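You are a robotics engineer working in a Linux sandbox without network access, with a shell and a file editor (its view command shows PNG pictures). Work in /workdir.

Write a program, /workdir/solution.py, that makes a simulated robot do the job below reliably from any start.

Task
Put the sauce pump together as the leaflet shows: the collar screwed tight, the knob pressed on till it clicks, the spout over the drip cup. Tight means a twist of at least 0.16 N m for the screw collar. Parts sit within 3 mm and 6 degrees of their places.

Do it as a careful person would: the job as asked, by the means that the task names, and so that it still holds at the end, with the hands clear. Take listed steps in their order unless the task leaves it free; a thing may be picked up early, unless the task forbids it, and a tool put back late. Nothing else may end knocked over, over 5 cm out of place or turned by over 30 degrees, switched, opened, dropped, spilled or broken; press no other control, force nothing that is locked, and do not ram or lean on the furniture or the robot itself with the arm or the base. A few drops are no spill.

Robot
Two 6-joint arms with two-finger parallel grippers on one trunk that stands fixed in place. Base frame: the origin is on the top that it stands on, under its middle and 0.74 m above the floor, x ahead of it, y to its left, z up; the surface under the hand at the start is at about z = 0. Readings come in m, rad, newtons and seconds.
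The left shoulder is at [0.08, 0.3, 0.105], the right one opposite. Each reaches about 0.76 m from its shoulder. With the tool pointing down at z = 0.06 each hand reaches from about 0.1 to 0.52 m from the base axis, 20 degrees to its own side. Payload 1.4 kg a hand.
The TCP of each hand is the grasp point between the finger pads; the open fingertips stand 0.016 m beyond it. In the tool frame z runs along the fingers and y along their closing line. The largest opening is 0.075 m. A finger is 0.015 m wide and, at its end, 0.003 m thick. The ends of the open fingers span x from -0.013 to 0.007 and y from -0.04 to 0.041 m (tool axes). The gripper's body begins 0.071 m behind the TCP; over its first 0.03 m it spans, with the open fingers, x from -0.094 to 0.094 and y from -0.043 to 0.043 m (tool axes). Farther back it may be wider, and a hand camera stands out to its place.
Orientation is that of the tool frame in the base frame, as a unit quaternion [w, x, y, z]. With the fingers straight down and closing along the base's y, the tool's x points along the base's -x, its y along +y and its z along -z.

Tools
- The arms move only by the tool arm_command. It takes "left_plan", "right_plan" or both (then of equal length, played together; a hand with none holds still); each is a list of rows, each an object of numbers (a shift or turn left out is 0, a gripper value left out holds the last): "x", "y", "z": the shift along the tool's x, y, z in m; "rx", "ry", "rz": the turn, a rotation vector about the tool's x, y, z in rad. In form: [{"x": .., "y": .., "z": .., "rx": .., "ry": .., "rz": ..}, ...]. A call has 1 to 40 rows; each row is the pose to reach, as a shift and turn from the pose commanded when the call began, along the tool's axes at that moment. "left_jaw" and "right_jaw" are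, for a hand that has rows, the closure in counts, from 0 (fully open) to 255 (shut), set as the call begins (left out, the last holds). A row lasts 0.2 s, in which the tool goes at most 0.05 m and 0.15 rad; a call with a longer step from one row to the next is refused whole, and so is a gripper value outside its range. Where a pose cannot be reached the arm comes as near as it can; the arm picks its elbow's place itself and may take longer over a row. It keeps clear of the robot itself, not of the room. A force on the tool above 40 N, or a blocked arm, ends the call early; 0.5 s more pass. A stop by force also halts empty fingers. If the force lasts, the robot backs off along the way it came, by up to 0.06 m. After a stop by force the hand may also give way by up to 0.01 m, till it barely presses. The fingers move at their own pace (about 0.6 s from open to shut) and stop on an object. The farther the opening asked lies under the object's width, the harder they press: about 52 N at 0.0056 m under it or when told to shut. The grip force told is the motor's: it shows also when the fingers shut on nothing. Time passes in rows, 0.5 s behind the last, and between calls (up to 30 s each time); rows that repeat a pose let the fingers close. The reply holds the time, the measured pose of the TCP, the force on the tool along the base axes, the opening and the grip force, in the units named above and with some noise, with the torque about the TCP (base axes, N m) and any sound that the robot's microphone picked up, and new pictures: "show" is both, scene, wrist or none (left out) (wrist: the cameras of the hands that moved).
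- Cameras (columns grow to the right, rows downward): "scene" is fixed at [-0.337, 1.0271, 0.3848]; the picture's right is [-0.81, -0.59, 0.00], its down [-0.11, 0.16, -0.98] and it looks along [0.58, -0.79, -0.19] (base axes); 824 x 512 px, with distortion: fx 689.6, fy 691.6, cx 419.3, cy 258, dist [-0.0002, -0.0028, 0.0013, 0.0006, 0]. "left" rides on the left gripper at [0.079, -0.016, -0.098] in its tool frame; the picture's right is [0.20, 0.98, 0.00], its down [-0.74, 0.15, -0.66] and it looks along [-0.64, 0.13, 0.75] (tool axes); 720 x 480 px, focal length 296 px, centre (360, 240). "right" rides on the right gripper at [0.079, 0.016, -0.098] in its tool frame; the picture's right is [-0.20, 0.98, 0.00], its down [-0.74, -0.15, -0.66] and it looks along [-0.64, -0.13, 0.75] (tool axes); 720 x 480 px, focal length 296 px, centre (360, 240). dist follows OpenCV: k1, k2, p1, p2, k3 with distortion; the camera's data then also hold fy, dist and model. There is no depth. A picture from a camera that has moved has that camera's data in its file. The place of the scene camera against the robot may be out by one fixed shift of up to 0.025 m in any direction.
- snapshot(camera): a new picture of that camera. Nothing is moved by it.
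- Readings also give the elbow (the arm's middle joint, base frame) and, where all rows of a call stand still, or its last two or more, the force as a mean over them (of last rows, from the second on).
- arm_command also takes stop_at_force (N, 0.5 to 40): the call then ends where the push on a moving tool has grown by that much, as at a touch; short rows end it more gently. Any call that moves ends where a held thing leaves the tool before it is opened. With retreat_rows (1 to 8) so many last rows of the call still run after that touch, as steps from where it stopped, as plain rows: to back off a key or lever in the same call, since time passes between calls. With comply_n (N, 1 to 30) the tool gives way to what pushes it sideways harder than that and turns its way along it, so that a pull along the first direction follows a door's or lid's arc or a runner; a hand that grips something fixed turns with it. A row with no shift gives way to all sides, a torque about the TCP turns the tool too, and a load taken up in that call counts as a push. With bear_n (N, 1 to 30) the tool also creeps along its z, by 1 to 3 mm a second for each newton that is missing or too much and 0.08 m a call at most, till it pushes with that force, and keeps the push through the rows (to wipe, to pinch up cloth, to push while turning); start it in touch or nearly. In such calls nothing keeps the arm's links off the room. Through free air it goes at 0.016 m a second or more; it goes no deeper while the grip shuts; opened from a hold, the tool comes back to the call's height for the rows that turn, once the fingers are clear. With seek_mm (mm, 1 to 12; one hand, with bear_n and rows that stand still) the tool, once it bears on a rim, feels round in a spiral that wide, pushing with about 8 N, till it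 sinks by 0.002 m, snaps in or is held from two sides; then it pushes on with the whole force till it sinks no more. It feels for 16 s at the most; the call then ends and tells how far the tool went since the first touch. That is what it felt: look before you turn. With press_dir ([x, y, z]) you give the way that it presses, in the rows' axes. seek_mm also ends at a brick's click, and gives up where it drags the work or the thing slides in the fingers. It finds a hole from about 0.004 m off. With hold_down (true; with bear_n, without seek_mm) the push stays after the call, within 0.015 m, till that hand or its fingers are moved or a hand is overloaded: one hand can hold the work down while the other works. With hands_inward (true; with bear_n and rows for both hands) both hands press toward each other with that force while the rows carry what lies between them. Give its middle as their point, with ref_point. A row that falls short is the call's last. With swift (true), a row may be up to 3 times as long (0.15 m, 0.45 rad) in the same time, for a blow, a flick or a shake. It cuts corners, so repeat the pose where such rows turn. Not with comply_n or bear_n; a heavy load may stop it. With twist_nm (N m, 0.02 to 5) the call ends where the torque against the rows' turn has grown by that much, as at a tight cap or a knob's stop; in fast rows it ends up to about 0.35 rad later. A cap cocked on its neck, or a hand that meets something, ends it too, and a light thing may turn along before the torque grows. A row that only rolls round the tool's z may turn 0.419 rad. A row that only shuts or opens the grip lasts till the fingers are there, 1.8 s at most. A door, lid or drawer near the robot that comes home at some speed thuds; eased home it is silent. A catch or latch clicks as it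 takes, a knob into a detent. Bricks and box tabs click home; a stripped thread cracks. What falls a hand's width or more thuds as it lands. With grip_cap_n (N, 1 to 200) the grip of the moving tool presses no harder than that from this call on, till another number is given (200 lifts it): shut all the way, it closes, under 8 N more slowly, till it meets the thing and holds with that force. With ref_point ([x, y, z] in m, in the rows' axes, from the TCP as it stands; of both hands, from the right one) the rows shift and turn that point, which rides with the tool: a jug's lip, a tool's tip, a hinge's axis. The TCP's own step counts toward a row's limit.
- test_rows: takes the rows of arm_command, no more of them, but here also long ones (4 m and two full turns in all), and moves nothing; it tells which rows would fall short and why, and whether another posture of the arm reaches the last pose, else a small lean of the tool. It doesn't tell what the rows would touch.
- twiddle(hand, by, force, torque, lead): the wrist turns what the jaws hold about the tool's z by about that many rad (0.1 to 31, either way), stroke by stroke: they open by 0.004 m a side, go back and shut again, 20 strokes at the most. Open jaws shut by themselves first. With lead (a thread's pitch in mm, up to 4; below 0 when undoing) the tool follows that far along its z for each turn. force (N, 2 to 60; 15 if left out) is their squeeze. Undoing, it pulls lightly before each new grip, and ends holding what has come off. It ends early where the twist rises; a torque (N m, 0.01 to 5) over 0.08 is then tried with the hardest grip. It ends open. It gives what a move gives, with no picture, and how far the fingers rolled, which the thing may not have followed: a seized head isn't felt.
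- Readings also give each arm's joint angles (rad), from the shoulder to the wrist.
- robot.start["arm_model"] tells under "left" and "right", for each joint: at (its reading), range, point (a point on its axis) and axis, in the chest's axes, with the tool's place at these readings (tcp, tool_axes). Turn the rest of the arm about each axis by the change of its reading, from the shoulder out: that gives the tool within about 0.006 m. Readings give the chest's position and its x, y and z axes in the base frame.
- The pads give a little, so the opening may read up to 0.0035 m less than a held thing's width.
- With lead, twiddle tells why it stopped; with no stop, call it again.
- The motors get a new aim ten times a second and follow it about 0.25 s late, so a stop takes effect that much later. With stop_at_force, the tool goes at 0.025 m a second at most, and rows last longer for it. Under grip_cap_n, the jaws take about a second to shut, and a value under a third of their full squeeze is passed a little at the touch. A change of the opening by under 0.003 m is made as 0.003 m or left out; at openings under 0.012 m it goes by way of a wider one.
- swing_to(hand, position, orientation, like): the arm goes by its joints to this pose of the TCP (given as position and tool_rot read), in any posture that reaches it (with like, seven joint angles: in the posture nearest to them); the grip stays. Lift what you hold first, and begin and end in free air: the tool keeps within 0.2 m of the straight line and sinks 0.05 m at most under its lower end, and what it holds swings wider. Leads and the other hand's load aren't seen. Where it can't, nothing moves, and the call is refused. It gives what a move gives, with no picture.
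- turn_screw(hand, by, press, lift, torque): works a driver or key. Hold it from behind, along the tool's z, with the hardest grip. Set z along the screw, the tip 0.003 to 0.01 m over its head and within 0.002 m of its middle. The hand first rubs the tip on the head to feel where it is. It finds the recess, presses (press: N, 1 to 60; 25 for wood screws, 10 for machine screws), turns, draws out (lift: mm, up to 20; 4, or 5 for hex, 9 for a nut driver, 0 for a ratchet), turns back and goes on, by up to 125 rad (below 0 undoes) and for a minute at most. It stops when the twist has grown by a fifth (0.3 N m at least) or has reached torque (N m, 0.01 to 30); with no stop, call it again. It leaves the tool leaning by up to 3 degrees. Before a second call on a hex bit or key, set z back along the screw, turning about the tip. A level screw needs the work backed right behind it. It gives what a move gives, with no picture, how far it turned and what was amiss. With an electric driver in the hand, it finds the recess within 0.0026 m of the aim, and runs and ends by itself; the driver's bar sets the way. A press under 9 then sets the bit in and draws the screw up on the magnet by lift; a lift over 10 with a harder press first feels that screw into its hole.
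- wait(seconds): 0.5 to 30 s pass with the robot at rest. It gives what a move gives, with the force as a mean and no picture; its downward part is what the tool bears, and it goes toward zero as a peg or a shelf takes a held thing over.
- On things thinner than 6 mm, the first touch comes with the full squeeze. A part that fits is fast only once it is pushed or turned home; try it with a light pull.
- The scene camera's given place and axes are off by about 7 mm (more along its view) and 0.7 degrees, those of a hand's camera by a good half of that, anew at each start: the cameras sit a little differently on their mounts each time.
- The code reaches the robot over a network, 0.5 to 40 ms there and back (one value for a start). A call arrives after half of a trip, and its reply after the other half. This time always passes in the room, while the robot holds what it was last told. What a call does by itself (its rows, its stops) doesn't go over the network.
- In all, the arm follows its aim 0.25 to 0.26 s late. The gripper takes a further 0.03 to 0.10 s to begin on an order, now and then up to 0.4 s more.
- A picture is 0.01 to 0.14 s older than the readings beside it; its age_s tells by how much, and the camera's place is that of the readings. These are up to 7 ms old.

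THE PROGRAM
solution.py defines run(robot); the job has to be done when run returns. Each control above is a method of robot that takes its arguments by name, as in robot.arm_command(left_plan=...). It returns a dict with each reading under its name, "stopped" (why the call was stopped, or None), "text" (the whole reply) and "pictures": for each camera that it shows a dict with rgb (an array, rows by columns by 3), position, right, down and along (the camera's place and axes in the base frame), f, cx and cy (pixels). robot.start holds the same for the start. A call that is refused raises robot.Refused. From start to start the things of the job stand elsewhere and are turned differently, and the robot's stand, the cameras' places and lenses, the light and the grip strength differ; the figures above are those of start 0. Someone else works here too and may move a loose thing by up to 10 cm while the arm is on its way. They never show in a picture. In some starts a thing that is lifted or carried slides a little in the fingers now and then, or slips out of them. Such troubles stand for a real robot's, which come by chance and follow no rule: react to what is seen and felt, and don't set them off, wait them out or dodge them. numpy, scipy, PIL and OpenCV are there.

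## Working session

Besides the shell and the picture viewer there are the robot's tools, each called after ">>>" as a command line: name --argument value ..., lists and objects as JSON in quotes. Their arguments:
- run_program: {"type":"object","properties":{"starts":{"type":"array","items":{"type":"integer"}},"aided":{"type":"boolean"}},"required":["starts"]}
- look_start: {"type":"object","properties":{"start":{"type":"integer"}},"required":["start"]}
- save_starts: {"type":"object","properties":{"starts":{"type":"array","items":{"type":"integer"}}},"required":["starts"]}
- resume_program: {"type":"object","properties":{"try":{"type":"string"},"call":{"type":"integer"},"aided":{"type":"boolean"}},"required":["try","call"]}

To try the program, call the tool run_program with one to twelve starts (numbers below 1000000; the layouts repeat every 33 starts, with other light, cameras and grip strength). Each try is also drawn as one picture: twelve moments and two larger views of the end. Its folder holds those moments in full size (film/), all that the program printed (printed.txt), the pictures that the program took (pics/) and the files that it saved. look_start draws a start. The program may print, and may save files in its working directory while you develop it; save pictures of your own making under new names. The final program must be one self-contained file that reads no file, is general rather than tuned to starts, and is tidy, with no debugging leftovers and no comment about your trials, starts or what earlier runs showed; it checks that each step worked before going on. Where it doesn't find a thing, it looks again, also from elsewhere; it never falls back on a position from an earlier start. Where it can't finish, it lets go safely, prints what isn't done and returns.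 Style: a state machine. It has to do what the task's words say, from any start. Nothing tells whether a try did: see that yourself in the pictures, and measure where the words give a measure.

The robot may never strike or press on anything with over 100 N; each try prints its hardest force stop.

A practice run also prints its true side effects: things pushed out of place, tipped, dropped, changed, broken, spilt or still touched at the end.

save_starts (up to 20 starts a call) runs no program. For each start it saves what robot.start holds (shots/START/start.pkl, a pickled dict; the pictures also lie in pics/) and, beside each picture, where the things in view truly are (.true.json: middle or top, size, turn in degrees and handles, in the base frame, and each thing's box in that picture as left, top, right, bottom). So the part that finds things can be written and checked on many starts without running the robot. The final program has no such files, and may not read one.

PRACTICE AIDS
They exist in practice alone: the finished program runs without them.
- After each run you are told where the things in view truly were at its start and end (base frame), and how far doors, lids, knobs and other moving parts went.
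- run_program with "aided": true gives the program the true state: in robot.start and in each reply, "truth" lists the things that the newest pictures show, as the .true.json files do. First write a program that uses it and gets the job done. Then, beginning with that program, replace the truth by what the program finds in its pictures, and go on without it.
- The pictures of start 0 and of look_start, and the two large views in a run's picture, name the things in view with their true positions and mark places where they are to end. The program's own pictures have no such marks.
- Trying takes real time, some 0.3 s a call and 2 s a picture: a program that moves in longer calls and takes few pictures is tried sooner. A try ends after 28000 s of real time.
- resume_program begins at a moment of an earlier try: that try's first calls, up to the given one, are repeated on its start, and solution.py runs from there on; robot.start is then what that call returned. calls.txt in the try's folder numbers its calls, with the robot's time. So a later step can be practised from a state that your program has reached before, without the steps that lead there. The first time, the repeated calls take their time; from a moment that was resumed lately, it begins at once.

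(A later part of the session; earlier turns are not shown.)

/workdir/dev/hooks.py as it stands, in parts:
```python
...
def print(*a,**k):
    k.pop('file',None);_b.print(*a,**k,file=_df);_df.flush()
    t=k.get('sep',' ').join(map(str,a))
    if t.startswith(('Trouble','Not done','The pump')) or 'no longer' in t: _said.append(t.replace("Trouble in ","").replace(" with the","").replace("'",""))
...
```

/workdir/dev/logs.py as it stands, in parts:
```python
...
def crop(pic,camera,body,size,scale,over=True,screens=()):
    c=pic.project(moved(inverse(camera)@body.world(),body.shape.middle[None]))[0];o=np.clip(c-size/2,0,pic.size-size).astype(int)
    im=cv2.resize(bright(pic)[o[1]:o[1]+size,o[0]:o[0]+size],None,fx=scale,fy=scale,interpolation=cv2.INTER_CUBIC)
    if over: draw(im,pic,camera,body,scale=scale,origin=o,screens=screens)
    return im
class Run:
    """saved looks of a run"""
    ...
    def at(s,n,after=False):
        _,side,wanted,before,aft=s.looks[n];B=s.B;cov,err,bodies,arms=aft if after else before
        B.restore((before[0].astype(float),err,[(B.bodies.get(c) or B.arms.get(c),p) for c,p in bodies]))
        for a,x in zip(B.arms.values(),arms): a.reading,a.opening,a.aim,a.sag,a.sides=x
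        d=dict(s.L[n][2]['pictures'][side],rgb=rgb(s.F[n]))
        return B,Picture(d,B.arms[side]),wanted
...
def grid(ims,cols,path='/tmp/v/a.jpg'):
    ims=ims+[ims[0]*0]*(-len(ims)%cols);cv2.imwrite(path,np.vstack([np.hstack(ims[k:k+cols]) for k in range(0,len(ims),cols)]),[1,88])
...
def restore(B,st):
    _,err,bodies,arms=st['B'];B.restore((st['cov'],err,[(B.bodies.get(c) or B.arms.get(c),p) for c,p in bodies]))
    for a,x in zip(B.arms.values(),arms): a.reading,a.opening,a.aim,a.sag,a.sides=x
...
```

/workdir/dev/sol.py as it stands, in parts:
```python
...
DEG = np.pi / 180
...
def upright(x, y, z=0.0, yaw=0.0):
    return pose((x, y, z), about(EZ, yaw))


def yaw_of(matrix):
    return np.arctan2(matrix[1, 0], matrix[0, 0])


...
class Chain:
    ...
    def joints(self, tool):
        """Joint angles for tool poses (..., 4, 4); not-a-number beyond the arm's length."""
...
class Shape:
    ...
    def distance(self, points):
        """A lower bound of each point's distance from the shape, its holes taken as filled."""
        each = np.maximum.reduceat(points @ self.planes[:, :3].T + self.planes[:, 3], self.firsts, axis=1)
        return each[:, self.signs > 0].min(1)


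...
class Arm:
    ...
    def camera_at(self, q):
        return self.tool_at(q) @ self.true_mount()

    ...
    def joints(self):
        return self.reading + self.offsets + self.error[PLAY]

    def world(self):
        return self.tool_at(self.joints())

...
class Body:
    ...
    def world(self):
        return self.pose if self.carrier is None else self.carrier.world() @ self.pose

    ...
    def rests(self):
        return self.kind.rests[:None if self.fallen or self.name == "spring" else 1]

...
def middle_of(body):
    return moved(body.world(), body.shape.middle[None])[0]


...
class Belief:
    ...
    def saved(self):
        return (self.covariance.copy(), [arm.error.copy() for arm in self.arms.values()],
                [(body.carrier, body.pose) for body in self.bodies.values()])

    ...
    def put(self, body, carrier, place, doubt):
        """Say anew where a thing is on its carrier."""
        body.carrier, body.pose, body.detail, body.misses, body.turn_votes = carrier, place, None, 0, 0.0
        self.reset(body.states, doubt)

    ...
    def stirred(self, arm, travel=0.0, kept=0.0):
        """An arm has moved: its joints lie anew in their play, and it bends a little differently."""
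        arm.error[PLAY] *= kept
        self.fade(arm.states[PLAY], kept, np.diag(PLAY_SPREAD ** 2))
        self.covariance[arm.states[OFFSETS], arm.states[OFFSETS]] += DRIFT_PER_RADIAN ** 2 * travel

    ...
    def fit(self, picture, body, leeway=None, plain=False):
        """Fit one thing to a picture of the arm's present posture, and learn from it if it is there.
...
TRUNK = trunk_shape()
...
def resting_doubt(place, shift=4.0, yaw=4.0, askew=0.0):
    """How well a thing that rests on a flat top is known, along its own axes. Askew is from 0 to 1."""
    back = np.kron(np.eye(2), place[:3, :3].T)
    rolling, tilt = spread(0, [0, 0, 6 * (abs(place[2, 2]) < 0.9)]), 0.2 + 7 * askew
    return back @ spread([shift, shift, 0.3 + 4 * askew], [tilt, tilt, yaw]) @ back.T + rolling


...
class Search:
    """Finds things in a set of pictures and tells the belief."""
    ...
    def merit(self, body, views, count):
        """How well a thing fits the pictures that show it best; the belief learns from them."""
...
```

```bash
cd /workdir/dev; cat src/e_belief*
```

```text
# ---------------------------------------------------------------------------
# Belief: one Kalman filter over the errors of both arms and the poses of all things.
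# ---------------------------------------------------------------------------

OFFSETS, PLAY, MOUNT, FOOT = (slice(k, k + 6) for k in (0, 6, 12, 18))
STATES = 24 * len(SIDES) + 6 * len(KINDS)
PLAY_SPREAD = np.array([2.2, 1.6, 2.2, 2.2, 2.0, 2.0]) * 1e-3
ERROR_SPREAD = np.r_[np.array([0.6, 0.6, 0.7, 2.5, 2, 2.5]) * DEG, PLAY_SPREAD, np.array([2.4, 2, 4.5]) * MM,
                     [0.33 * DEG] * 3, np.array([15, 5, 4]) * MM, np.array([0.25, 0.4, 0.01]) * DEG]
SAG = np.r_[np.array([0, 0.45, 0.65]) * DEG, np.zeros(17), 1.5 * MM, 0, -DEG, 0]
TURNS = 30
CLOSE = 0.23
DRIFT_PER_RADIAN = np.array([0.6, 0.8, 0.8, 1.6, 1.6, 1.2]) * 1e-3


def spread(shift, turn_degrees):
    """The covariance of a step, from its spreads in millimetres and degrees."""
    return np.diag(np.r_[np.broadcast_to(shift, 3) * MM, np.broadcast_to(turn_degrees, 3) * DEG] ** 2)


def carried(place, doubt):
    """A doubt given along a carrier's axes, along those of a thing at some place on it."""
    matrix = adjoint(inverse(place))
    return matrix @ doubt @ matrix.T


def tool_reading(reply, side):
    w, x, y, z = reply[f"{side}_tool_rot"]
    return pose(reply[f"{side}_position"], Rotation.from_quat([x, y, z, w]).as_matrix())


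class Arm:
    """An arm's readings, and the errors that part them from where it truly is."""

    def __init__(self, side, first, start):
        self.side, self.chain, self.states = side, Chain(side), np.arange(first, first + 24)
        self.error, self.palm = SAG.copy(), palm_shape(SIDES[side])
        self.offsets = self.error[OFFSETS]
        self.mount = inverse(tool_reading(start, side)) @ camera_pose(start["pictures"][side])
        self.read(start)
        self.aim, self.aim_known, self.sag, self.sides = self.reading, False, np.zeros(6), np.zeros(6)

    def read(self, reply):
        self.reading = self.chain.joints(tool_reading(reply, self.side))
        self.opening = reply[f"{self.side}_opening"]

    def foot(self):
        return nudged(pose(self.chain.root), self.error[FOOT]) @ pose(-self.chain.root)

    def true_mount(self):
        return nudged(self.mount, self.error[MOUNT])

    def tool_at(self, q):
        return self.foot() @ self.chain.forward(q)

    def camera_at(self, q):
        return self.tool_at(q) @ self.true_mount()

    def joints_for(self, tool):
        return self.chain.joints(inverse(self.foot()) @ tool)

    def room(self, q):
        """How far the joint that is nearest to its end is from it, both truly and as read."""
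        return np.minimum(joint_room(q), joint_room(q - self.offsets))

    def ease(self, q):
        """The room that postures leave to the joints' ends, to the stretched elbow and to the wrist's dead points."""
        others = np.minimum((q[..., 2] - 0.6) / 2.5, 1.3 - np.abs(q[..., 4] - np.pi / 2))
        return np.minimum(self.room(q), np.nan_to_num(others))

    def joints(self):
        return self.reading + self.offsets + self.error[PLAY]

    def world(self):
        return self.tool_at(self.joints())

    def twist(self, q=None, camera=False):
        """How the states move the tool or the camera."""
        q = self.joints() if q is None else q
        matrix = np.zeros((6, STATES))
        matrix[:, self.states[OFFSETS]] = matrix[:, self.states[PLAY]] = adjoint(self.foot()) @ self.chain.twists(q)
        matrix[:, self.states[FOOT]] = adjoint(self.foot() @ pose(self.chain.root))
        if camera:
            matrix[:, self.states[MOUNT]] = adjoint(self.camera_at(q))
        return matrix

    def pieces(self, opening):
        """The hand's shapes and their poses in the tool frame."""
        return [(self.palm, np.eye(4))] + [(shape, pose(sign * opening / 2 * EY)) for sign, shape in FINGERS.items()]


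class Body:
    """A thing and its pose on what carries it: the table (None), another thing or a hand."""

    def __init__(self, name, shape, states=(), kind=None):
        self.name, self.shape, self.states, self.kind = name, shape, np.array(states, int), kind
        self.carrier = self.pose = self.detail = None
        self.misses, self.turn_votes, self.fallen, self.fast, self.doubted = 0, 0.0, False, False, []

    def world(self):
        return self.pose if self.carrier is None else self.carrier.world() @ self.pose

    def twist(self):
        matrix = np.zeros((6, STATES)) if self.carrier is None else self.carrier.twist()
        matrix[:, self.states] = adjoint(self.world())[:, :len(self.states)]
        return matrix

    def known(self):
        return self.pose is not None and (not isinstance(self.carrier, Body) or self.carrier.known())

    def rests(self):
        return self.kind.rests[:None if self.fallen or self.name == "spring" else 1]

    def root(self):
        """What a thing is put together with."""
        return self.carrier.root() if isinstance(self.carrier, Body) and self.carrier.name != "holder" else self

    def doubts(self):
        """How often it has already been in doubt whether a small thing lies as it now seems to."""
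        ends, small = self.ends(), not len(self.kind.decks)
        return small * sum(np.linalg.norm(others - ends, axis=1).max() < 0.015 for others in self.doubted)

    def ends(self):
        return moved(self.world(), self.shape.middle + np.outer((-0.02, 0.02), EZ))

    def rests_on(self, other):
        return self.carrier is other or (isinstance(self.carrier, Body) and self.carrier.rests_on(other))


def middle_of(body):
    return moved(body.world(), body.shape.middle[None])[0]


class Edges:
    """The visible edge points of a shape in a picture, and how a step of the shape moves them."""

    def __init__(self, picture, camera, shape, place, screens, spacing=2.5):
        relative = inverse(camera) @ place
        points, there = shape.outline(inverse(relative)[:3, 3])
        local = moved(relative, points)
        pixels = picture.project(local)
        keep = np.flatnonzero(there & (local[:, 2] > 0.04) & picture.inside(pixels, 5))
        cells = (pixels[keep] / spacing).astype(int) @ [1, 1000] + 1000000 * shape.runs[keep].astype(int)
        keep = keep[np.unique(cells, return_index=True)[1]]
        if shape is not picture.arm.palm:
            keep = keep[picture.hand[pixels[keep, 1].astype(int), pixels[keep, 0].astype(int)] != 1]
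        material = np.zeros(len(keep))
        for other, where in [(shape, place)] + screens:
            back = inverse(where)
            targets, eye = moved(back @ place, points[keep]), (back @ camera)[:3, 3]
            ways = unit(targets - eye)
            near = np.linalg.norm(np.cross(other.middle - eye, ways), axis=1) < other.reach
            if near.any():
                material[near] += other.material(targets[near], eye)
        keep = keep[material < shape.slacks[keep]]
        local, tangents = local[keep], shape.tangents[keep] @ relative[:3, :3].T
        flat = local[:, :2] / local[:, 2:]
        self.pixels, self.count = pixels[keep], len(keep)
        self.normals = unit((tangents[:, :2] - flat * tangents[:, 2:])[:, ::-1] * [1, -1])
        pull = np.c_[self.normals, -(self.normals * flat).sum(1)] * picture.focal / local[:, 2:] @ relative[:3, :3]
        self.jacobian = np.c_[pull, np.cross(points[keep], pull)]

    def weights(self):
        """Edges that lie too near to another to be told apart count little."""
        apart = self.pixels[:, None] - self.pixels
        across = np.abs((apart * self.normals[:, None]).sum(2))
        beside = (across > 0.5) & (across < 2.5) & ((apart ** 2).sum(2) < 10)
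        return np.where((beside & (np.abs(self.normals @ self.normals.T) > 0.9)).any(1), 0.15, 1.0)


class Fit:
    """A shape fitted to one picture, within a given doubt of where it was thought to be."""

    def __init__(self, picture, camera, shape, place, screens, doubt):
        self.step, self.count, self.quality = np.zeros(6), 0, 0.0
        self.information, self.pull = np.zeros((6, 6)), np.zeros(6)
        root = np.linalg.cholesky(doubt + spread(0.01, 0.01))
        for attempt in range(3):
            start = self.step
            edges = Edges(picture, camera, shape, nudged(place, start), screens)
            if edges.count < 8:
                self.count = 0
                return
            vague = np.percentile(np.linalg.norm(edges.jacobian @ root, axis=1), 80) if attempt == 0 else 0.0
            offsets, beliefs = picture.peaks(edges.pixels, edges.normals, int(np.clip(3 * vague + 3, 6, 26)))
            offsets = offsets + (edges.jacobian @ start)[:, None]
            if vague > 0.9:
                self.step = self.search(edges.jacobian, offsets, beliefs, root, vague)
            self.settle(edges, offsets, beliefs, root)
            if np.abs(edges.jacobian @ (self.step - start)).mean() < 1.2:
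                break

    @staticmethod
    def search(jacobian, offsets, beliefs, root, vague):
        """The step that lays most points on edges, by sampling ever more narrowly."""
        some = slice(None, None, len(jacobian) // 110 + 1)
        moves, offsets, beliefs = (np.float32(a[some]) for a in (jacobian @ root, offsets, beliefs))
        random, mean, width = np.random.default_rng(0), np.zeros(6), 1.2 * np.eye(6)
        for tolerance in np.geomspace(np.clip(vague, 2.5, 5), 1.8, 3 if vague < 2.5 else 6):
            tries = np.float32(mean + random.normal(size=(260, 6)) @ width.T)
            misses = (offsets - (tries @ moves.T)[..., None]) / np.float32(tolerance)
            scores = (beliefs * np.maximum(1 - misses ** 2, 0)).max(2).sum(1) - 0.8 * (tries ** 2).sum(1)
            best = tries[np.argsort(-scores)[:16]]
            mean, width = best[:8].mean(0), np.linalg.cholesky(1.3 * np.cov(best.T) + 1e-3 * np.eye(6))
        return root @ mean

    def settle(self, edges, offsets, beliefs, root):
        jacobian, weights, prior = edges.jacobian, edges.weights(), np.linalg.inv(root @ root.T)
        for width in (1.3, 1.3, 1.0, 1.0, 0.8, 0.8, 0.7):
            misses = offsets - (jacobian @ self.step)[:, None]
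            shares = beliefs * np.exp(-0.5 * (misses / width) ** 2)
            total = shares.sum(1) + 1e-9
            weighted = jacobian.T * (weights * total / (total + 0.15))
            self.information, self.pull = weighted @ jacobian, weighted @ ((shares * offsets).sum(1) / total)
            self.step = np.linalg.solve(self.information + prior, self.pull)
        hits = [(beliefs * np.exp(-0.5 * ((misses + aside) / 0.9) ** 2)).max(1) @ weights / weights.sum()
                for aside in (0, -4.5, -2.8, 2.8, 4.5)]
        self.count, self.quality = weights.sum(), hits[0] - np.mean(hits[1:])


class Belief:
    def __init__(self, start):
        self.arms = {side: Arm(side, 24 * k, start) for k, side in enumerate(SIDES)}
        self.bodies = {name: Body(name, kind.shape, 48 + 6 * k + np.arange(6), kind)
                       for k, (name, kind) in enumerate(KINDS.items())}
        self.covariance = np.diag(np.r_[ERROR_SPREAD, ERROR_SPREAD, np.zeros(STATES - 48)] ** 2)
        for arm in self.arms.values():
            at_tool, as_read = adjoint(inverse(arm.world())) @ arm.twist(), np.diag([(4 * MM) ** -2] * 3 + [0] * 3)
            miss = step_between(arm.world(), arm.chain.forward(arm.reading))
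            self.fuse(at_tool, as_read, as_read @ miss, np.zeros((6, 6)))

    def known(self):
        return [body for body in self.bodies.values() if body.known()]

    def other(self, arm):
        return next(each for each in self.arms.values() if each is not arm)

    def held(self, arm):
        return next((body for body in self.known() if body.carrier is arm), None)

    def saved(self):
        return (self.covariance.copy(), [arm.error.copy() for arm in self.arms.values()],
                [(body.carrier, body.pose) for body in self.bodies.values()])

    def restore(self, saved):
        self.covariance = saved[0].copy()
        for arm, error in zip(self.arms.values(), saved[1]):
            arm.error[:] = error
        for body, (carrier, place) in zip(self.bodies.values(), saved[2]):
            body.carrier, body.pose = carrier, place

    def reset(self, states, covariance):
        self.covariance[states], self.covariance[:, states] = 0, 0
        self.covariance[np.ix_(states, states)] = covariance

    def put(self, body, carrier, place, doubt):
        """Say anew where a thing is on its carrier."""
        body.carrier, body.pose, body.detail, body.misses, body.turn_votes = carrier, place, None, 0, 0.0
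        self.reset(body.states, doubt)

    @staticmethod
    def forget(body):
        body.doubted.append(body.ends())
        body.pose = None

    def loosen(self, body, doubt):
        self.covariance[np.ix_(body.states, body.states)] += doubt

    def hand_over(self, body, carrier):
        """A thing stays where it is, but from now on it rides on another carrier."""
        change, place = np.eye(STATES), body.world()
        change[body.states] = self.doubt(body, 0 if carrier is None else carrier.twist())[0]
        body.carrier, body.pose = carrier, place if carrier is None else inverse(carrier.world()) @ place
        self.covariance = change @ self.covariance @ change.T

    def centre(self, body, point):
        """The fingers have shut on a thing: a point of it has come to lie midway between them."""
        across = body.pose[1, :3]
        self.loosen(body, carried(body.pose, spread([0.5, 2.5, 0.2], [1.0, 1.5, 0.7])))
        row = np.r_[across, np.cross(point, across)] / (0.25 * MM)
        self.fuse(np.eye(STATES)[body.states], np.outer(row, row),
                  -row * moved(body.pose, point[None])[0, 1] / (0.25 * MM), np.zeros((6, 6)))

    def fade(self, states, kept, doubt):
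        self.covariance[states] *= kept
        self.covariance[:, states] *= kept
        self.covariance[np.ix_(states, states)] += (1 - kept ** 2) * doubt

    def jolted(self, body, seat, play, kept=0.7):
        """A seated part may have moved within its play."""
        body.pose = nudged(seat, kept * step_between(seat, body.pose))
        self.fade(body.states, kept, play)

    def stirred(self, arm, travel=0.0, kept=0.0):
        """An arm has moved: its joints lie anew in their play, and it bends a little differently."""
        arm.error[PLAY] *= kept
        self.fade(arm.states[PLAY], kept, np.diag(PLAY_SPREAD ** 2))
        self.covariance[arm.states[OFFSETS], arm.states[OFFSETS]] += DRIFT_PER_RADIAN ** 2 * travel

    def shift(self, step):
        for arm in self.arms.values():
            arm.error += step[arm.states]
        for body in self.known():
            body.pose = nudged(body.pose, step[body.states])

    def fuse(self, matrix, information, pull, noise):
        """Take in what was measured of matrix @ states, given in information form."""
        reach = self.covariance @ matrix.T
        gain = reach @ np.linalg.inv(np.eye(6) + information @ (matrix @ reach + noise))
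        self.shift(gain @ pull)
        self.covariance -= gain @ information @ reach.T
        self.covariance = (self.covariance + self.covariance.T) / 2

    def doubt(self, body, other_twist):
        """The covariance of a thing's pose against something else, along the thing's own axes."""
        matrix = adjoint(inverse(body.world())) @ (body.twist() - other_twist)
        return matrix, matrix @ self.covariance @ matrix.T

    def screens(self, picture, tool, without):
        """All that may hide a thing in this picture."""
        return ([(body.shape, body.world()) for body in self.known() if body is not without]
                + [(shape, tool @ place) for shape, place in picture.arm.pieces(picture.opening)])

    def fit(self, picture, body, leeway=None, plain=False):
        """Fit one thing to a picture of the arm's present posture, and learn from it if it is there.

        Leeway is a further doubt, which is granted where the thing fits much better for it.
        """
        arm = picture.arm
        camera, place = arm.camera_at(arm.joints()), body.world()
        matrix, doubt = self.doubt(body, arm.twist(camera=True))
        sight = body.shape.middle - (inverse(place) @ camera)[:3, 3]
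        detailed = not plain and body.detail is not None and np.linalg.norm(sight) < CLOSE
        roughness = body.kind.roughness if body.kind and not detailed else 0.3
        noise = spread(roughness, 0.1 + roughness / 4 + 15 * detailed * EZ)
        noise[:3, :3] += 0.004 ** 2 * np.outer(sight, sight)
        scene = picture, camera, body.detail if detailed else body.shape, place, self.screens(picture, arm.world(), body)
        fit, granted, enough = Fit(*scene, doubt + noise), 0.0, 0.1 if detailed else good_quality(body.name)
        if leeway is not None:
            other = Fit(*scene, doubt + noise + leeway)
            surprise = other.step @ np.linalg.solve(doubt + noise, other.step)
            if other.count >= 20 and other.quality > 1.25 * fit.quality + 0.05 and (surprise > 16 or fit.quality < enough):
                fit, granted = other, leeway
        fit.good = fit.count >= 12 and fit.quality > enough
        if detailed and not fit.good and body.carrier is None:
            return self.fit(picture, body, leeway, plain=True)
        body.misses = 0 if fit.good else body.misses + (fit.count > 50 and fit.quality < 0.07)
        if fit.good:
            self.loosen(body, granted)
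            self.fuse(matrix, fit.information, fit.pull, noise)
        return fit

    def find_turn(self, picture, body):
        """Find at which turn about its axis a thing's mark has best fitted the pictures. Tells whether that is news."""
        arm, yaws = picture.arm, np.arange(TURNS) / TURNS * (body.kind.period or 2 * np.pi)
        camera, screens, votes = arm.camera_at(arm.joints()), self.screens(picture, arm.world(), body), np.zeros(TURNS)
        if not body.kind.period and np.linalg.norm(middle_of(body) - camera[:3, 3]) > CLOSE:
            return False
        for k, yaw in enumerate(yaws):
            edges = Edges(picture, camera, body.kind.mark, body.world() @ upright(0, 0, 0, yaw), screens, 1.5)
            if edges.count >= 3:
                offsets, beliefs = picture.peaks(edges.pixels, edges.normals, 3)
                votes[k] = ((beliefs * np.exp(-0.5 * (offsets / 1.2) ** 2)).max(1) - 0.15).sum()
        body.turn_votes = votes = 0.7 * body.turn_votes + votes
        best, detail = votes.argmax(), body.detail
        if votes[best] < 3:
            return False
        if not body.kind.period:
            body.detail = coil_shape(yaws[best])
            return body.detail is not detail
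        if votes[best] < 1.3 * votes[[-1, 0, 1]].max() + 1:
            return False
        spin, change = upright(0, 0, 0, wrapped(yaws[best], body.kind.period)), np.eye(STATES)
        change[np.ix_(body.states, body.states)] = adjoint(inverse(spin))
        body.pose, body.turn_votes = body.pose @ spin, np.roll(votes, -best)
        self.covariance = change @ self.covariance @ change.T
        self.loosen(body, spread(0, [0, 0, 3]))
        return True

    def prefer(self, picture, body, changes):
        """Change a thing's pose by one of some changes if it then fits a picture clearly better. Tells whether it does."""
        arm, places = picture.arm, body.world() @ np.array([np.eye(4), *changes])
        camera, screens = arm.camera_at(arm.joints()), self.screens(picture, arm.world(), body)
        fits = [Fit(picture, camera, body.shape, place, screens, spread(2.5, 3)) for place in places]
        merits = [max(fit.count * (fit.quality - 0.22), 0) for fit in fits]
        best = np.argmax(merits)
        change = inverse(body.world()) @ nudged(places[best], fits[best].step)
        better = merits[best] > 1.05 * merits[0] + 5 and np.linalg.norm(change[:3, 3]) > 4 * MM
        if better:
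            self.put(body, body.carrier, body.pose @ change, spread(3, 4))
        return better

    def review(self, picture, body):
        """Fit a thing to a picture that was taken earlier, from another posture."""
        arm, reading = picture.arm, picture.arm.reading
        self.stirred(arm, 0.05)
        arm.reading = picture.reading
        fit = self.fit(picture, body)
        arm.reading = reading
        self.stirred(arm)
        return fit

    def observe_fingers(self, picture):
        """The wide open fingers show how the camera sits on the hand."""
        fingers = Body("fingers", picture.arm.palm)
        fingers.carrier, fingers.pose = picture.arm, np.eye(4)
        return self.fit(picture, fingers)

    def calibrate(self, pictures):
        """Find the arms' errors from the spots that pairs of pictures have in common."""
        features, pairs = [picture.features() for picture in pictures], []
        for i, j in itertools.combinations(range(len(pictures)), 2):
            (rays_i, looks_i), (rays_j, looks_j) = features[i], features[j]
            if min(len(rays_i), len(rays_j)) < 8 or pictures[i].camera()[:3, 2] @ pictures[j].camera()[:3, 2] < 0.4:
                continue
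            alike = looks_i @ looks_j.T
            partners, rows = alike.argmax(1), np.arange(len(alike))
            second, first = np.partition(alike, -2, axis=1)[:, -2:].T
            sure = (alike.argmax(0)[partners] == rows) & (first > 0.9) & (1 - first < 0.6 * (1 - second))
            if sure.sum() >= 8:
                pairs.append((i, j, rays_i[sure], rays_j[partners[sure]]))
        prior, total = np.linalg.inv(self.covariance[:48, :48]), np.zeros(48)
        for width in (25, 25, 12, 12, 6, 6, 3, 3, 1.5, 1.5, 1, 1):
            cameras = [picture.camera() for picture in pictures]
            twists = [p.arm.twist(p.reading + p.arm.offsets, camera=True)[:, :48] for p in pictures]
            information, pull = prior.copy(), -prior @ total
            for i, j, rays_i, rays_j in pairs:
                a, b = rays_i @ cameras[i][:3, :3].T, rays_j @ cameras[j][:3, :3].T
                line = cameras[j][:3, 3] - cameras[i][:3, 3]
                normal, both = np.cross(line, a), np.cross(a, b)
                scale = pictures[i].focal / np.sqrt((normal ** 2 + np.cross(line, b) ** 2).sum(1) + 1e-5)
                misses = (normal * b).sum(1) * scale
                jacobian = np.c_[both, np.cross(cameras[j][:3, 3], both) + np.cross(b, normal)] * scale[:, None]
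                weighted = jacobian.T / (1 + (misses / width) ** 2) ** 2 / width ** 2
                plays = np.c_[twists[i][:, pictures[i].arm.states[PLAY]], twists[j][:, pictures[j].arm.states[PLAY]]]
                damping = np.linalg.inv(np.eye(6) + weighted @ jacobian @ (plays * 6e-5 @ plays.T))
                matrix = twists[j] - twists[i]
                matrix[:, [*range(6, 12), *range(30, 36)]] = 0
                information += matrix.T @ damping @ weighted @ jacobian @ matrix
                pull -= matrix.T @ damping @ weighted @ misses
            step = np.linalg.solve(information, pull)
            total += step
            self.shift(np.r_[step, np.zeros(STATES - 48)])
        self.covariance[:48, :48] = np.linalg.inv(prior + (information - prior) / 3)


def good_quality(name):
    return {"spring": 0.17, "base": 0.2, "spout": 0.2, "plunger": 0.22, "barrel": 0.22}.get(name, 0.25)
```

```bash
cd /workdir/dev; export OMP_NUM_THREADS=1; cat > x2.py <<'E'
from logs import *
R=Run('028_start75');ns=[n for n in sorted(R.looks) if 86<=n<=107];print(ns)
ims=[]
for n in ns:
    B,pic,w=R.at(n,True);b=B.bodies['cup'];b.pose=upright(-.0304,-.128,0,135*DEG);cam=pic.arm.camera_at(pic.arm.joints())
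    ims.append(crop(pic,cam,b,160,2.5,False))
grid(ims,3)
print(TRUNK.distance(np.array([[-.03,-.129,0]])))
E
python x2.py; sed -n 1,244p src/c_models.py | grep -n "def trunk_shape" -A12; grep -n "def cup_shape" -A12 src/c_models.py; grep -n "KINDS = " -A25 src/c_models.py
```

```text
[89, 92, 95, 99, 103, 107]
[0.07]
153:def trunk_shape():
154-    """The trunk and the plates under the two arms."""
155-    shape = Shape()
156-    shape.cylinder(50, 0, 45, edges="")
157-    shape.cylinder(36, 45, 130, edges="")
158-    shape.pipe([(0, 0, 100), (-130, 0, 520)], 22)
159-    for y in (-300, 300):
160-        shape.solid(list(itertools.product((25, 95), (y - 101, y + 101), (0, 6))))
161-    return shape.done()
162-
163-
164-def finger_shape(sign):
165-    """One finger, with its pad in the plane y = 0 of the tool frame."""
17:def cup_shape():
18-    shape = Shape()
19-    shape.box(58, 49.6, 0, 19.6, corner=5.5, blunt=(2.7, 0.8))
20-    shape.box(54.2, 45.8, 3, 19.6, sign=-1, corner=3.2, blunt=(0, 0.8), edges="high")
21-    return shape.done()
22-
23-
24-def jar_shape():
25-    shape = Shape()
26-    shape.box(58, 119.8, 0, 100, corner=4.2, blunt=(1, 0.8))
27-    shape.box(53, 114.8, 3, 100, sign=-1, corner=2.6, edges="high")
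28-    return shape.done()
29-
219:KINDS = {
220-    "holder": Kind(holder_shape(), "teal", [(x, y, 6) for x in (-85, -35, 35, 90) for y in (-22, 22)], 360,
221-                   decks=[(200, 70, 0, 8)]),
222-    "lid": Kind(lid_shape(), "black", [(x, y, 12) for x in (-22, 22) for y in (-48, 0, 48)], 360,
223-                decks=[(58, 120, 0, 14)]),
224-    "base": Kind(base_shape(), "grey", [(0, y, 12) for y in (-70, 0, 70)], 360,
225-                 decks=[(110, 210, 0, 12), (68, 60, -66.7, 18.2), (68, 130, 30, 37)]),
226-    "leaflet": Kind(leaflet_shape(), "printed", [(x, z * 0.577 - 97, z) for x in range(-175, 180, 25) for z in (45, 125)],
227-                    360, roughness=5.0),
228-    "knob": Kind(knob_shape(), "red", [(12, 0, 22), (-12, 0, 22), (0, 12, 22), (0, -12, 22)], 0,
229-                 [(0, 1, -0.5), SIDE, TOP]),
230-    "ring": Kind(bush_shape(12.9, 13.5, 0), "yellow", [(8, 0, 9), (-8, 0, 9), (0, 8, 9), (0, -8, 9)], 0, [SIDE]),
231-    "ball": Kind(ball_shape(), "red", [(0, 0, 8)], 0),
232-    "cup": Kind(cup_shape(), "black", [(x, y, 10) for x in (-19, 19) for y in (-15, 15)], 180, [SIDE, TOP]),
233-    "collar": Kind(bush_shape(21, 17.4, 10.8), "black", [(12, 0, 12), (-12, 0, 12), (0, 12, 12), (0, -12, 12)], 0,
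234-                   [SIDE, TOP]),
235-    "jar": Kind(jar_shape(), "pale", [(0, y, 50) for y in (-40, 0, 40)], 180),
236-    "spout": Kind(spout_shape(), "grey", [(0, 0, 88), (0, -32, 132)], 360, [(1, 0, 0.17), (-1, 0, 0.17)]),
237-    "barrel": Kind(barrel_shape(), "grey", [(0, 0, 20), (0, 0, 60)], 90, [(0, 1, -0.1)], mark=key_shape()),
238-    "plunger": Kind(plunger_shape(), "grey", [(0, 0, 7), (0, 0, 40), (0, 0, 70)], 0, [(0, 1, 0.1)]),
239-    "spring": Kind(spring_shape(), "wiry", [(0, 0, z) for z in (8, 23, 39, 54)], 0, [SIDE], roughness=0.8,
240-                   mark=coil_shape(0)),
241-}
242-SOCKET = np.array([75.4, 10.2, 8]) * MM
243-
244-
```

View /tmp/v/a.jpg

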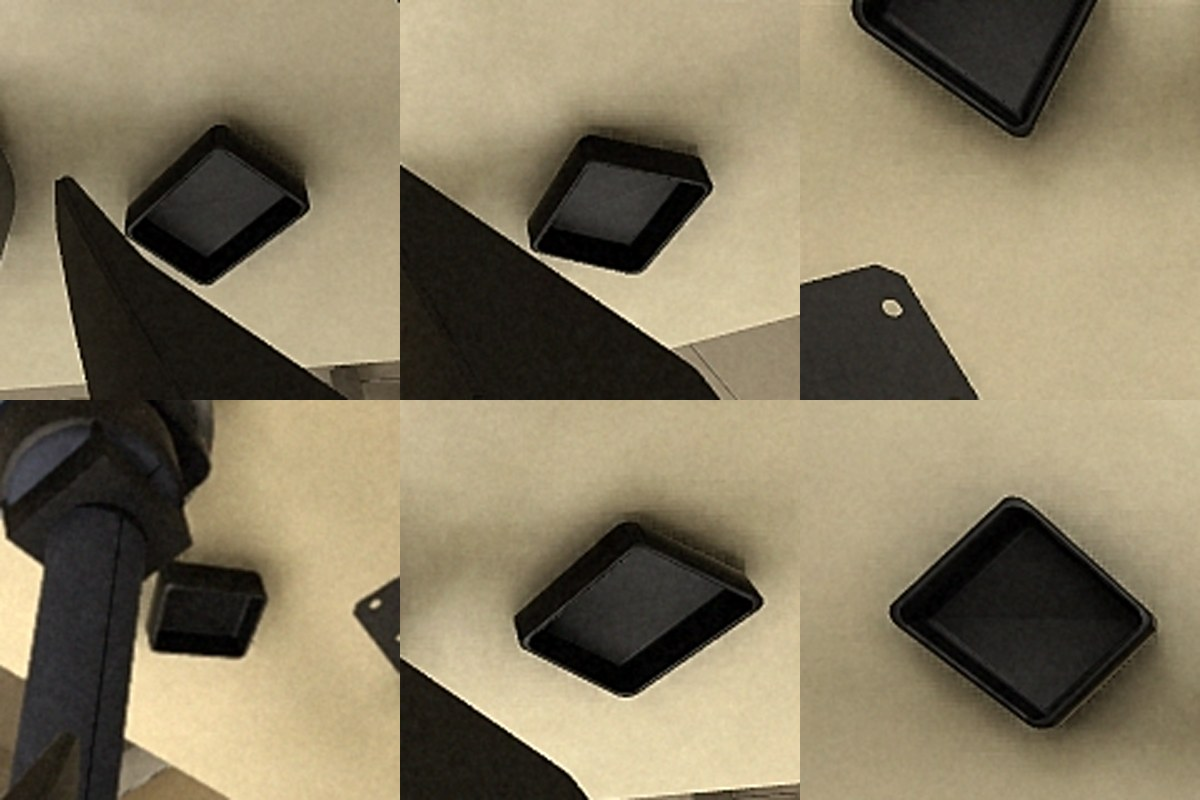

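```bash
cd /workdir/dev; export OMP_NUM_THREADS=1; cat > x2.py <<'E'
from logs import *
R=Run('028_start75');ns=[n for n in sorted(R.looks) if 86<=n<=107]
P=[R.at(n,True)[1] for n in ns];B=R.B;b=B.bodies['cup'];b.pose=None
S=Search(B,P);rv=B.review
def review(p,x):
    f=rv(p,x);L.append('%d:%.2f/%.0f'%(ns[P.index(p)],f.quality,f.count));return f
B.review=review
rng=np.random.default_rng(0);sv=B.saved()
for k in range(12):
  for flip in (0,1):
    d=rng.normal(size=3)*[1.5e-3,1.5e-3,3*DEG] if not flip else d
    place=upright(-.0304+d[0],-.1288+d[1],0,135*DEG+d[2])@(b.kind.rests[-1] if flip else np.eye(4));L=[]
    B.put(b,None,place,resting_doubt(place));m=S.merit(b,S.views,6);print(flip,d*[1e3,1e3,1/DEG],'%.2f'%m,middle_of(b)*1e3,'%.0f'%(yaw_of(b.world())/DEG),' '.join(L));B.restore(sv)
E
python x2.py; sed -n 195,218p src/c_models.py
```

```text
0 [ 0.19 -0.2   1.92] 0.27 [ -27.44 -123.85    9.74] 127 107:0.37/136 103:0.23/157 99:0.42/97 92:0.26/106 89:0.21/93 95:0.12/57
1 [ 0.19 -0.2   1.92] 0.35 [ -29.14 -128.39    9.78] -53 107:0.66/106 103:0.28/104 92:0.19/84 99:0.62/66 89:0.56/71 95:0.42/50
0 [ 0.16 -0.8   1.08] 0.40 [ -29.88 -127.56    9.75] 127 107:0.37/130 103:0.25/154 99:0.40/102 92:0.59/117 89:0.55/101 95:0.34/70
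1 [ 0.16 -0.8   1.08] 0.36 [ -29.26 -128.59    9.78] -53 107:0.66/107 103:0.28/104 92:0.19/84 89:0.56/69 99:0.65/70 95:0.42/49
0 [ 1.96  1.42 -2.11] 0.42 [ -29.76 -127.14    9.77] 127 107:0.46/119 103:0.26/152 99:0.42/98 92:0.60/115 89:0.54/101 95:0.35/70
1 [ 1.96  1.42 -2.11] 0.36 [ -29.13 -128.03    9.77] -53 107:0.68/121 103:0.26/106 92:0.19/82 99:0.63/69 89:0.57/71 95:0.40/48
0 [-1.9  -0.93  0.12] 0.42 [ -30.68 -127.91    9.71] 127 107:0.47/123 103:0.26/156 99:0.41/101 92:0.58/116 89:0.55/101 95:0.34/69
1 [-1.9  -0.93  0.12] 0.36 [ -29.71 -128.7     9.77] -53 107:0.66/109 103:0.28/103 92:0.21/83 99:0.62/68 89:0.56/71 95:0.41/48
0 [-3.49 -0.33 -3.74] 0.25 [ -26.37 -122.04    9.82] 127 107:0.39/128 103:0.25/156 99:0.19/101 92:0.24/108 89:0.16/101
1 [-3.49 -0.33 -3.74] 0.37 [ -30.27 -128.62    9.77] -53 107:0.68/118 103:0.29/102 92:0.22/79 99:0.62/68 89:0.55/71 95:0.41/49
0 [-1.1  -0.82 -0.95] 0.28 [ -28.08 -124.46    9.72] 127 107:0.41/128 103:0.25/156 99:0.40/99 92:0.26/102 89:0.16/94 95:0.10/59
1 [-1.1  -0.82 -0.95] 0.36 [ -29.67 -128.62    9.78] -53 107:0.66/108 103:0.28/103 92:0.20/83 99:0.62/68 89:0.57/71 95:0.41/50
0 [ 0.62  1.56 -0.39] 0.23 [ -25.48 -121.36    9.82] 126 107:0.37/132 103:0.23/155 99:0.10/103 92:0.24/107 89:0.19/99 95:0.19/56
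1 [ 0.62  1.56 -0.39] 0.37 [ -29.18 -128.05    9.77] -53 107:0.72/114 103:0.26/106 92:0.21/82 99:0.63/69 89:0.57/70 95:0.41/48
0 [ 2.05 -1.    1.05] 0.28 [ -28.04 -124.25    9.85] 127 107:0.37/134 103:0.25/155 99:0.41/102 92:0.23/106 89:0.17/102 95:0.20/58
1 [ 2.05 -1.    1.05] 0.41 [ -29.23 -128.64    9.76] -53 107:0.66/106 103:0.27/104 89:0.56/70 92:0.61/83 99:0.66/68 95:0.42/48
0 [ 1.36  0.14 -2.23] 0.41 [ -30.21 -127.51    9.71] 127 107:0.40/140 103:0.26/156 99:0.41/101 92:0.58/117 89:0.54/100 95:0.34/71
1 [ 1.36  0.14 -2.23] 0.36 [ -29.34 -128.28    9.77] -53 107:0.68/115 103:0.26/106 92:0.18/84 99:0.62/69 89:0.57/71 95:0.41/50
0 [-1.38 -0.69  0.66] 0.28 [ -28.05 -124.18    9.72] 127 107:0.37/131 103:0.24/154 99:0.42/100 92:0.25/104 89:0.21/97 95:0.12/57
1 [-1.38 -0.69  0.66] 0.36 [ -29.54 -128.59    9.78] -53 107:0.65/108 103:0.28/104 92:0.20/81 99:0.61/68 89:0.56/72 95:0.42/49
0 [-1.51 -0.31 -0.48] 0.28 [ -28.42 -124.37    9.85] 127 107:0.38/127 103:0.24/156 99:0.42/98 92:0.25/103 89:0.18/97 95:0.20/58
1 [-1.51 -0.31 -0.48] 0.36 [ -29.67 -128.53    9.78] -53 107:0.66/107 103:0.28/103 92:0.21/83 99:0.61/68 89:0.56/72 95:0.41/50
0 [0.81 0.32 1.07] 0.24 [ -25.17 -121.49    9.71] 127 107:0.39/128 103:0.24/154 99:0.18/98 92:0.25/106 89:0.19/95 95:0.11/58
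1 [0.81 0.32 1.07] 0.36 [ -29.09 -128.28    9.78] -53 107:0.66/106 103:0.27/104 92:0.22/83 99:0.62/67 89:0.57/70 95:0.42/49
def resting(shape, down):
    """How a shape rests on that face of its hull which looks most nearly in some direction."""
    corners = np.concatenate(shape.hulls)
    faces = ConvexHull(corners).equations[:, :3]
    face = unit(faces[np.argmax(faces @ down)] * [down[0] != 0, 1, 1])
    rotation = turn(about(EZ, np.arctan2(face[1], face[0]))[:, 1] * np.arccos(-face[2]))
    return pose(np.r_[-(rotation @ shape.middle)[:2], (corners @ face).max()], rotation)


class Kind:
    """What is known of a thing beforehand.

    colour: its colour class. core: points of it that show this colour from all sides (mm).
    period: the turn about z after which it is the same again, 0 for a round thing.
    falls: its sides on which it may lie after a fall. decks: its own flat tops (width, length, y, z).
    roughness: how far off a fit of its shape may be (mm). mark: edges that show its turn only from close by.
    """

    def __init__(self, shape, colour, core, period, falls=(), decks=(), roughness=0.1, mark=None):
        self.shape, self.mark, self.colour, self.core = shape, mark, colour, np.array(core, float) * MM
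        self.period, self.decks, self.roughness = period * DEG, np.array(decks, float) * MM, roughness
        self.rests = [STANDING] + [resting(shape, down) for down in falls]
```

```bash
cd /workdir/dev; export OMP_NUM_THREADS=1; cat t_search.py; cat > x2.py <<'E'
from logs import *
R=Run('028_start75');ns=[n for n in sorted(R.looks) if 86<=n<=107]
P=[R.at(n,True)[1] for n in ns];B=R.B;b=B.bodies['cup'];b.pose=None
S=Search(B,P)
def review(p,x):
    arm,reading=p.arm,p.arm.reading
    B.stirred(arm,TR);arm.reading=p.reading;f=B.fit(p,x,resting_doubt(x.world(),LE,LE) if LE else None);arm.reading=reading;B.stirred(arm)
    return f
B.review=review
sv=B.saved()
for TR,LE in ((.05,0),(.5,0),(1.5,0),(.05,3),(.05,5)):
  for flip in (0,1,2):
    rng=np.random.default_rng(0);ms=[]
    for k in range(10):
        d=rng.normal(size=3)*[1.5e-3,1.5e-3,3*DEG]
        place=upright(-.0304+d[0],-.1288+d[1],0,135*DEG+d[2])@(b.kind.rests[-1] if flip else np.eye(4))
        if flip==2: place=upright(-.115+d[0],-.0907+d[1],0,37*DEG+d[2])@b.kind.rests[1]
        B.put(b,None,place,resting_doubt(place));ms.append(S.merit(b,S.views,6));B.restore(sv)
    print(TR,LE,flip,np.array(ms))
E
python x2.py; grep -l "found" ../runs/02[2-8]*/dbg.txt | while read f; do echo $f $(grep "  found" $f | cut -c1-60); done
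```

```text
from logs import *
import resource
def err(n,b,T):
    p=truth_pose(n,T);w=b.world()
    if p is None: return np.r_[(moved(w,b.shape.middle[None])[0]-T[n]['centre'])*1e3,0]
    return np.r_[(w-p)[:3,3]*1e3,wrapped(yaw_of(w)-yaw_of(p),b.kind.period)/DEG if b.kind.period else 0]
_m=Search.merit
def merit(s,b,v,c):
    r=_m(s,b,v,c);s.last=r;return r
Search.merit=merit
if __name__=='__main__':
  for s in sys.argv[1:]:
    B,P,T=load(s if '_' in s else f'014_start{s}');B.calibrate(P);t0=time.time()
    S=Search(B,P);out=[]
    for n,b in B.bodies.items():
        S.last=0;ok=S.find(b,*((B.bodies['base'].world()[:2,3],.55) if B.bodies['base'].known() else (np.zeros(2),1)))
        e=err(n,b,T) if ok and n in T else np.zeros(4)
        out.append('%s %d%s'%(n[:3],100*S.last,' MISSING' if not ok else '' if np.abs(e).max()<6 else ' BAD%s'%e.round()))
    print(s,'%.0fs'%(time.time()-t0),' '.join(out),flush=True)
0.05 0 0 [0.27 0.4  0.42 0.42 0.25 0.28 0.23 0.28 0.41 0.28]
0.05 0 1 [0.35 0.36 0.36 0.36 0.37 0.36 0.37 0.41 0.36 0.36]
0.05 0 2 [0.07 0.06 0.08 0.07 0.09 0.07 0.09 0.07 0.07 0.1 ]
0.5 0 0 [0.23 0.42 0.43 0.43 0.29 0.29 0.22 0.28 0.42 0.41]
0.5 0 1 [0.35 0.36 0.41 0.36 0.37 0.36 0.37 0.42 0.41 0.36]
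0.5 0 2 [0.05 0.06 0.07 0.08 0.09 0.07 0.07 0.06 0.03 0.1 ]
1.5 0 0 [0.28 0.42 0.44 0.42 0.43 0.41 0.28 0.28 0.41 0.28]
1.5 0 1 [0.41 0.42 0.41 0.43 0.43 0.43 0.42 0.42 0.42 0.42]
1.5 0 2 [0.04 0.07 0.09 0.08 0.1  0.08 0.06 0.08 0.05 0.08]
0.05 3 0 [0.42 0.42 0.44 0.44 0.42 0.43 0.42 0.42 0.42 0.42]
0.05 3 1 [0.43 0.43 0.43 0.43 0.44 0.44 0.44 0.43 0.44 0.43]
0.05 3 2 [0.07 0.06 0.08 0.07 0.09 0.07 0.09 0.07 0.07 0.1 ]
0.05 5 0 [0.42 0.42 0.44 0.46 0.43 0.51 0.44 0.42 0.42 0.42]
0.05 5 1 [0.48 0.47 0.49 0.5  0.5  0.5  0.5  0.48 0.49 0.49]
0.05 5 2 [0.07 0.06 0.08 0.07 0.09 0.07 0.09 0.07 0.07 0.1 ]
../runs/022_start10/dbg.txt found barrel [ -6.74 -25.18 20.26] [-0.77 -0.63 0.1 ]
../runs/022_start25/dbg.txt found jar [ 5.28 97.63 50.12] [-0. 0. 1.]
../runs/022_start8/dbg.txt found barrel [-10.35 4.77 51.85] [-0. -0. 1.] found barrel [ -2.17 109.56 19.68] [0.66 0.75 0.09]
../runs/023_start0/dbg.txt found cup [ 73.43 -53.52 9.8 ] [ 0. -0. 1.]
../runs/023_start25/dbg.txt found lid [-67.34 -70.82 7.01] [-0. 0. 1.]
../runs/023_start4/dbg.txt found plunger [-20.93 105.12 8.83] [ 0.97 0.21 -0.1 ]
../runs/023_start6/dbg.txt found lid [44.33 87.97 7.04] [-0. -0. 1.]
../runs/024_start10/dbg.txt found cup [-43.61 78.94 9.89] [263.63 144.54 9.89] [ found ball [25.14 27.59 7.95] [463.5 167.57 7.95] [ 0. found plunger [ 45.82 -65.16 42.47] [ 502.18 -175.31 42 found spout [ 67. -77. 11.58] [ 483.61 -403.37 11.5 found spout [-15.24 54.26 17.18] [ 476.85 -349.42 17.1
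../runs/024_start12/dbg.txt found lid [ 15.61 -80.32 6.88] [173.94 381.1 6.88] [- found spring [-109.5 -16.28 11.04] [107.11 13.1 11. found base [-51.41 16.07 18.28] [179.8 173.99 18.28] [ found base [10.9 -3.43 18.29] [190.7 170.57 18.29] [-0. found base [ 91.18 -33.72 22.79] [281.89 136.86 22.79] [ found base [11.72 -3.67 18.72] [293.61 133.19 18.72] [ 0.
../runs/024_start13/dbg.txt found lid [22.32 51.91 6.9 ] [434.41 353.59 6.9 ] [-0. found ball [ -2.48 -76.12 7.95] [460.19 -48.18 7.95] [ found ring [-163.04 -27.29 6.7 ] [109.03 119.96 6.7
../runs/024_start14/dbg.txt found jar [-10.34 88.99 50.81] [436.45 473.48 50.81] [ found barrel [-36.93 40.69 52.38] [265.42 435.54 52.38] found plunger [-62.29 42.56 8.91] [336.59 297.25 8.91
../runs/024_start7/dbg.txt found cup [-7.89 57.65 10.74] [234.81 379.45 10.74] [ 0. found barrel [10.72 52.1 20.31] [345.62 511.99 20.31] [ found barrel [ -8.1 -29.79 20.53] [216.17 -0.43 20.53] found collar [20.85 1.92 20.97] [230.74 363.75 20.97] [- found spout [70.07 47. 10.45] [-130.61 396.35 10.45] found spout [ 4.57 -80.16 13.71] [-126.04 316.18 13.7 found spout [60.2 75.96 11.29] [-65.84 392.14 11.29] [0. found spout [-28.55 135.16 78.59] [-94.4 527.31 78.59] found spout [-31.59 -15.33 14.78] [-125.99 511.98 14.7 found spout [ 0.4 -47.73 15.85] [-125.58 464.25 15.8
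../runs/024_start8/dbg.txt found lid [-27.22 33.22 6.95] [422.56 196.04 6.95] [- found spring [ 70.8 -36.19 11.13] [ 367.11 -360.48 11. found ring [ -2.23 -18.81 6.7 ] [ 473.38 -374.46 6.7 found knob [95.12 17.17 14.05] [ 381.61 -106.49 14.05] [
../runs/024_start9/dbg.txt found jar [21.26 23.69 86.49] [ 287.85 -271.97 86.49] [- found lid [-1.79 31.5 7.04] [ 297.09 -118.66 7.04] [- found plunger [ 67.82 -73.62 13.11] [ 372.05 -503.15 13 found knob [-9.43 17.74 14.26] [ 240.09 -581.41 14.26] [
../runs/025_start49/dbg.txt found knob [ 26.15 -14.06 13.7 ] [ 507.16 -212.25 13.7 found knob [-1.29 12.25 20.08] [198.71 312.25 20.08] [ 0.
../runs/025_start50/dbg.txt found cup [-14.37 -64.73 9.91] [226.38 246.43 9.91] [
../runs/025_start54/dbg.txt found jar [-61.38 12.72 50.02] [414.21 475.48 50.02] [-
../runs/025_start55/dbg.txt found spring [-0.09 1.1 11.09] [ 447.2 -357.13 11.09]
../runs/026_start59/dbg.txt found lid [ 44.76 -40.88 6.92] [420.65 99.25 6.92] [- found spring [19.39 -2.64 11.08] [387.36 -85.46 11.08] [ found spring [-1.1 -3.73 11.13] [386.97 -83.48 11.13] [- found spring [ -6.21 -12.59 27.04] [380.01 -96.02 27.04] found spring [ 7.24 11.85 11.09] [387.63 -84.1 11.09] [ found spring [ -8.68 -12.8 30.96] [378.59 -97.05 30.96] found spring [-116.76 -127.9 33.45] [-183.36 -135.32
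../runs/026_start60/dbg.txt found cup [-183.37 -156.26 27.73] [55.65 29.15 27.73] [
../runs/026_start62/dbg.txt found lid [-72.66 -19.36 6.98] [193.34 416.69 6.98] [0
../runs/026_start63/dbg.txt found cup [-28.74 83.06 9.8 ] [247.66 43.28 9.8 ] [
../runs/028_start75/dbg.txt found cup [-58.34 1.64 8.95] [ -30.29 -129.12 8.95] found cup [118.94 30.95 10.76] [288.94 390.95 10.76] [- found cup [-180.51 41.76 25.77] [108.43 432.7 25.77] found cup [133. -6.37 24.96] [241.43 426.33 24.96] [ found cup [26.24 6.54 14.98] [-159.81 -520.96 14.98] [0 found cup [180.93 131.04 32.4 ] [ 21.08 -390.87 32.4 ]
../runs/028_start80/dbg.txt found jar [-75.18 22.79 49.98] [442.47 525.97 49.98] [-
../runs/028_start93/dbg.txt found jar [-40.24 72.98 49.99] [378.87 597.44 49.99] [-
../runs/028_start94/dbg.txt found jar [ 76.23 -20.34 50.05] [405.12 -22.15 50.05] [-
```

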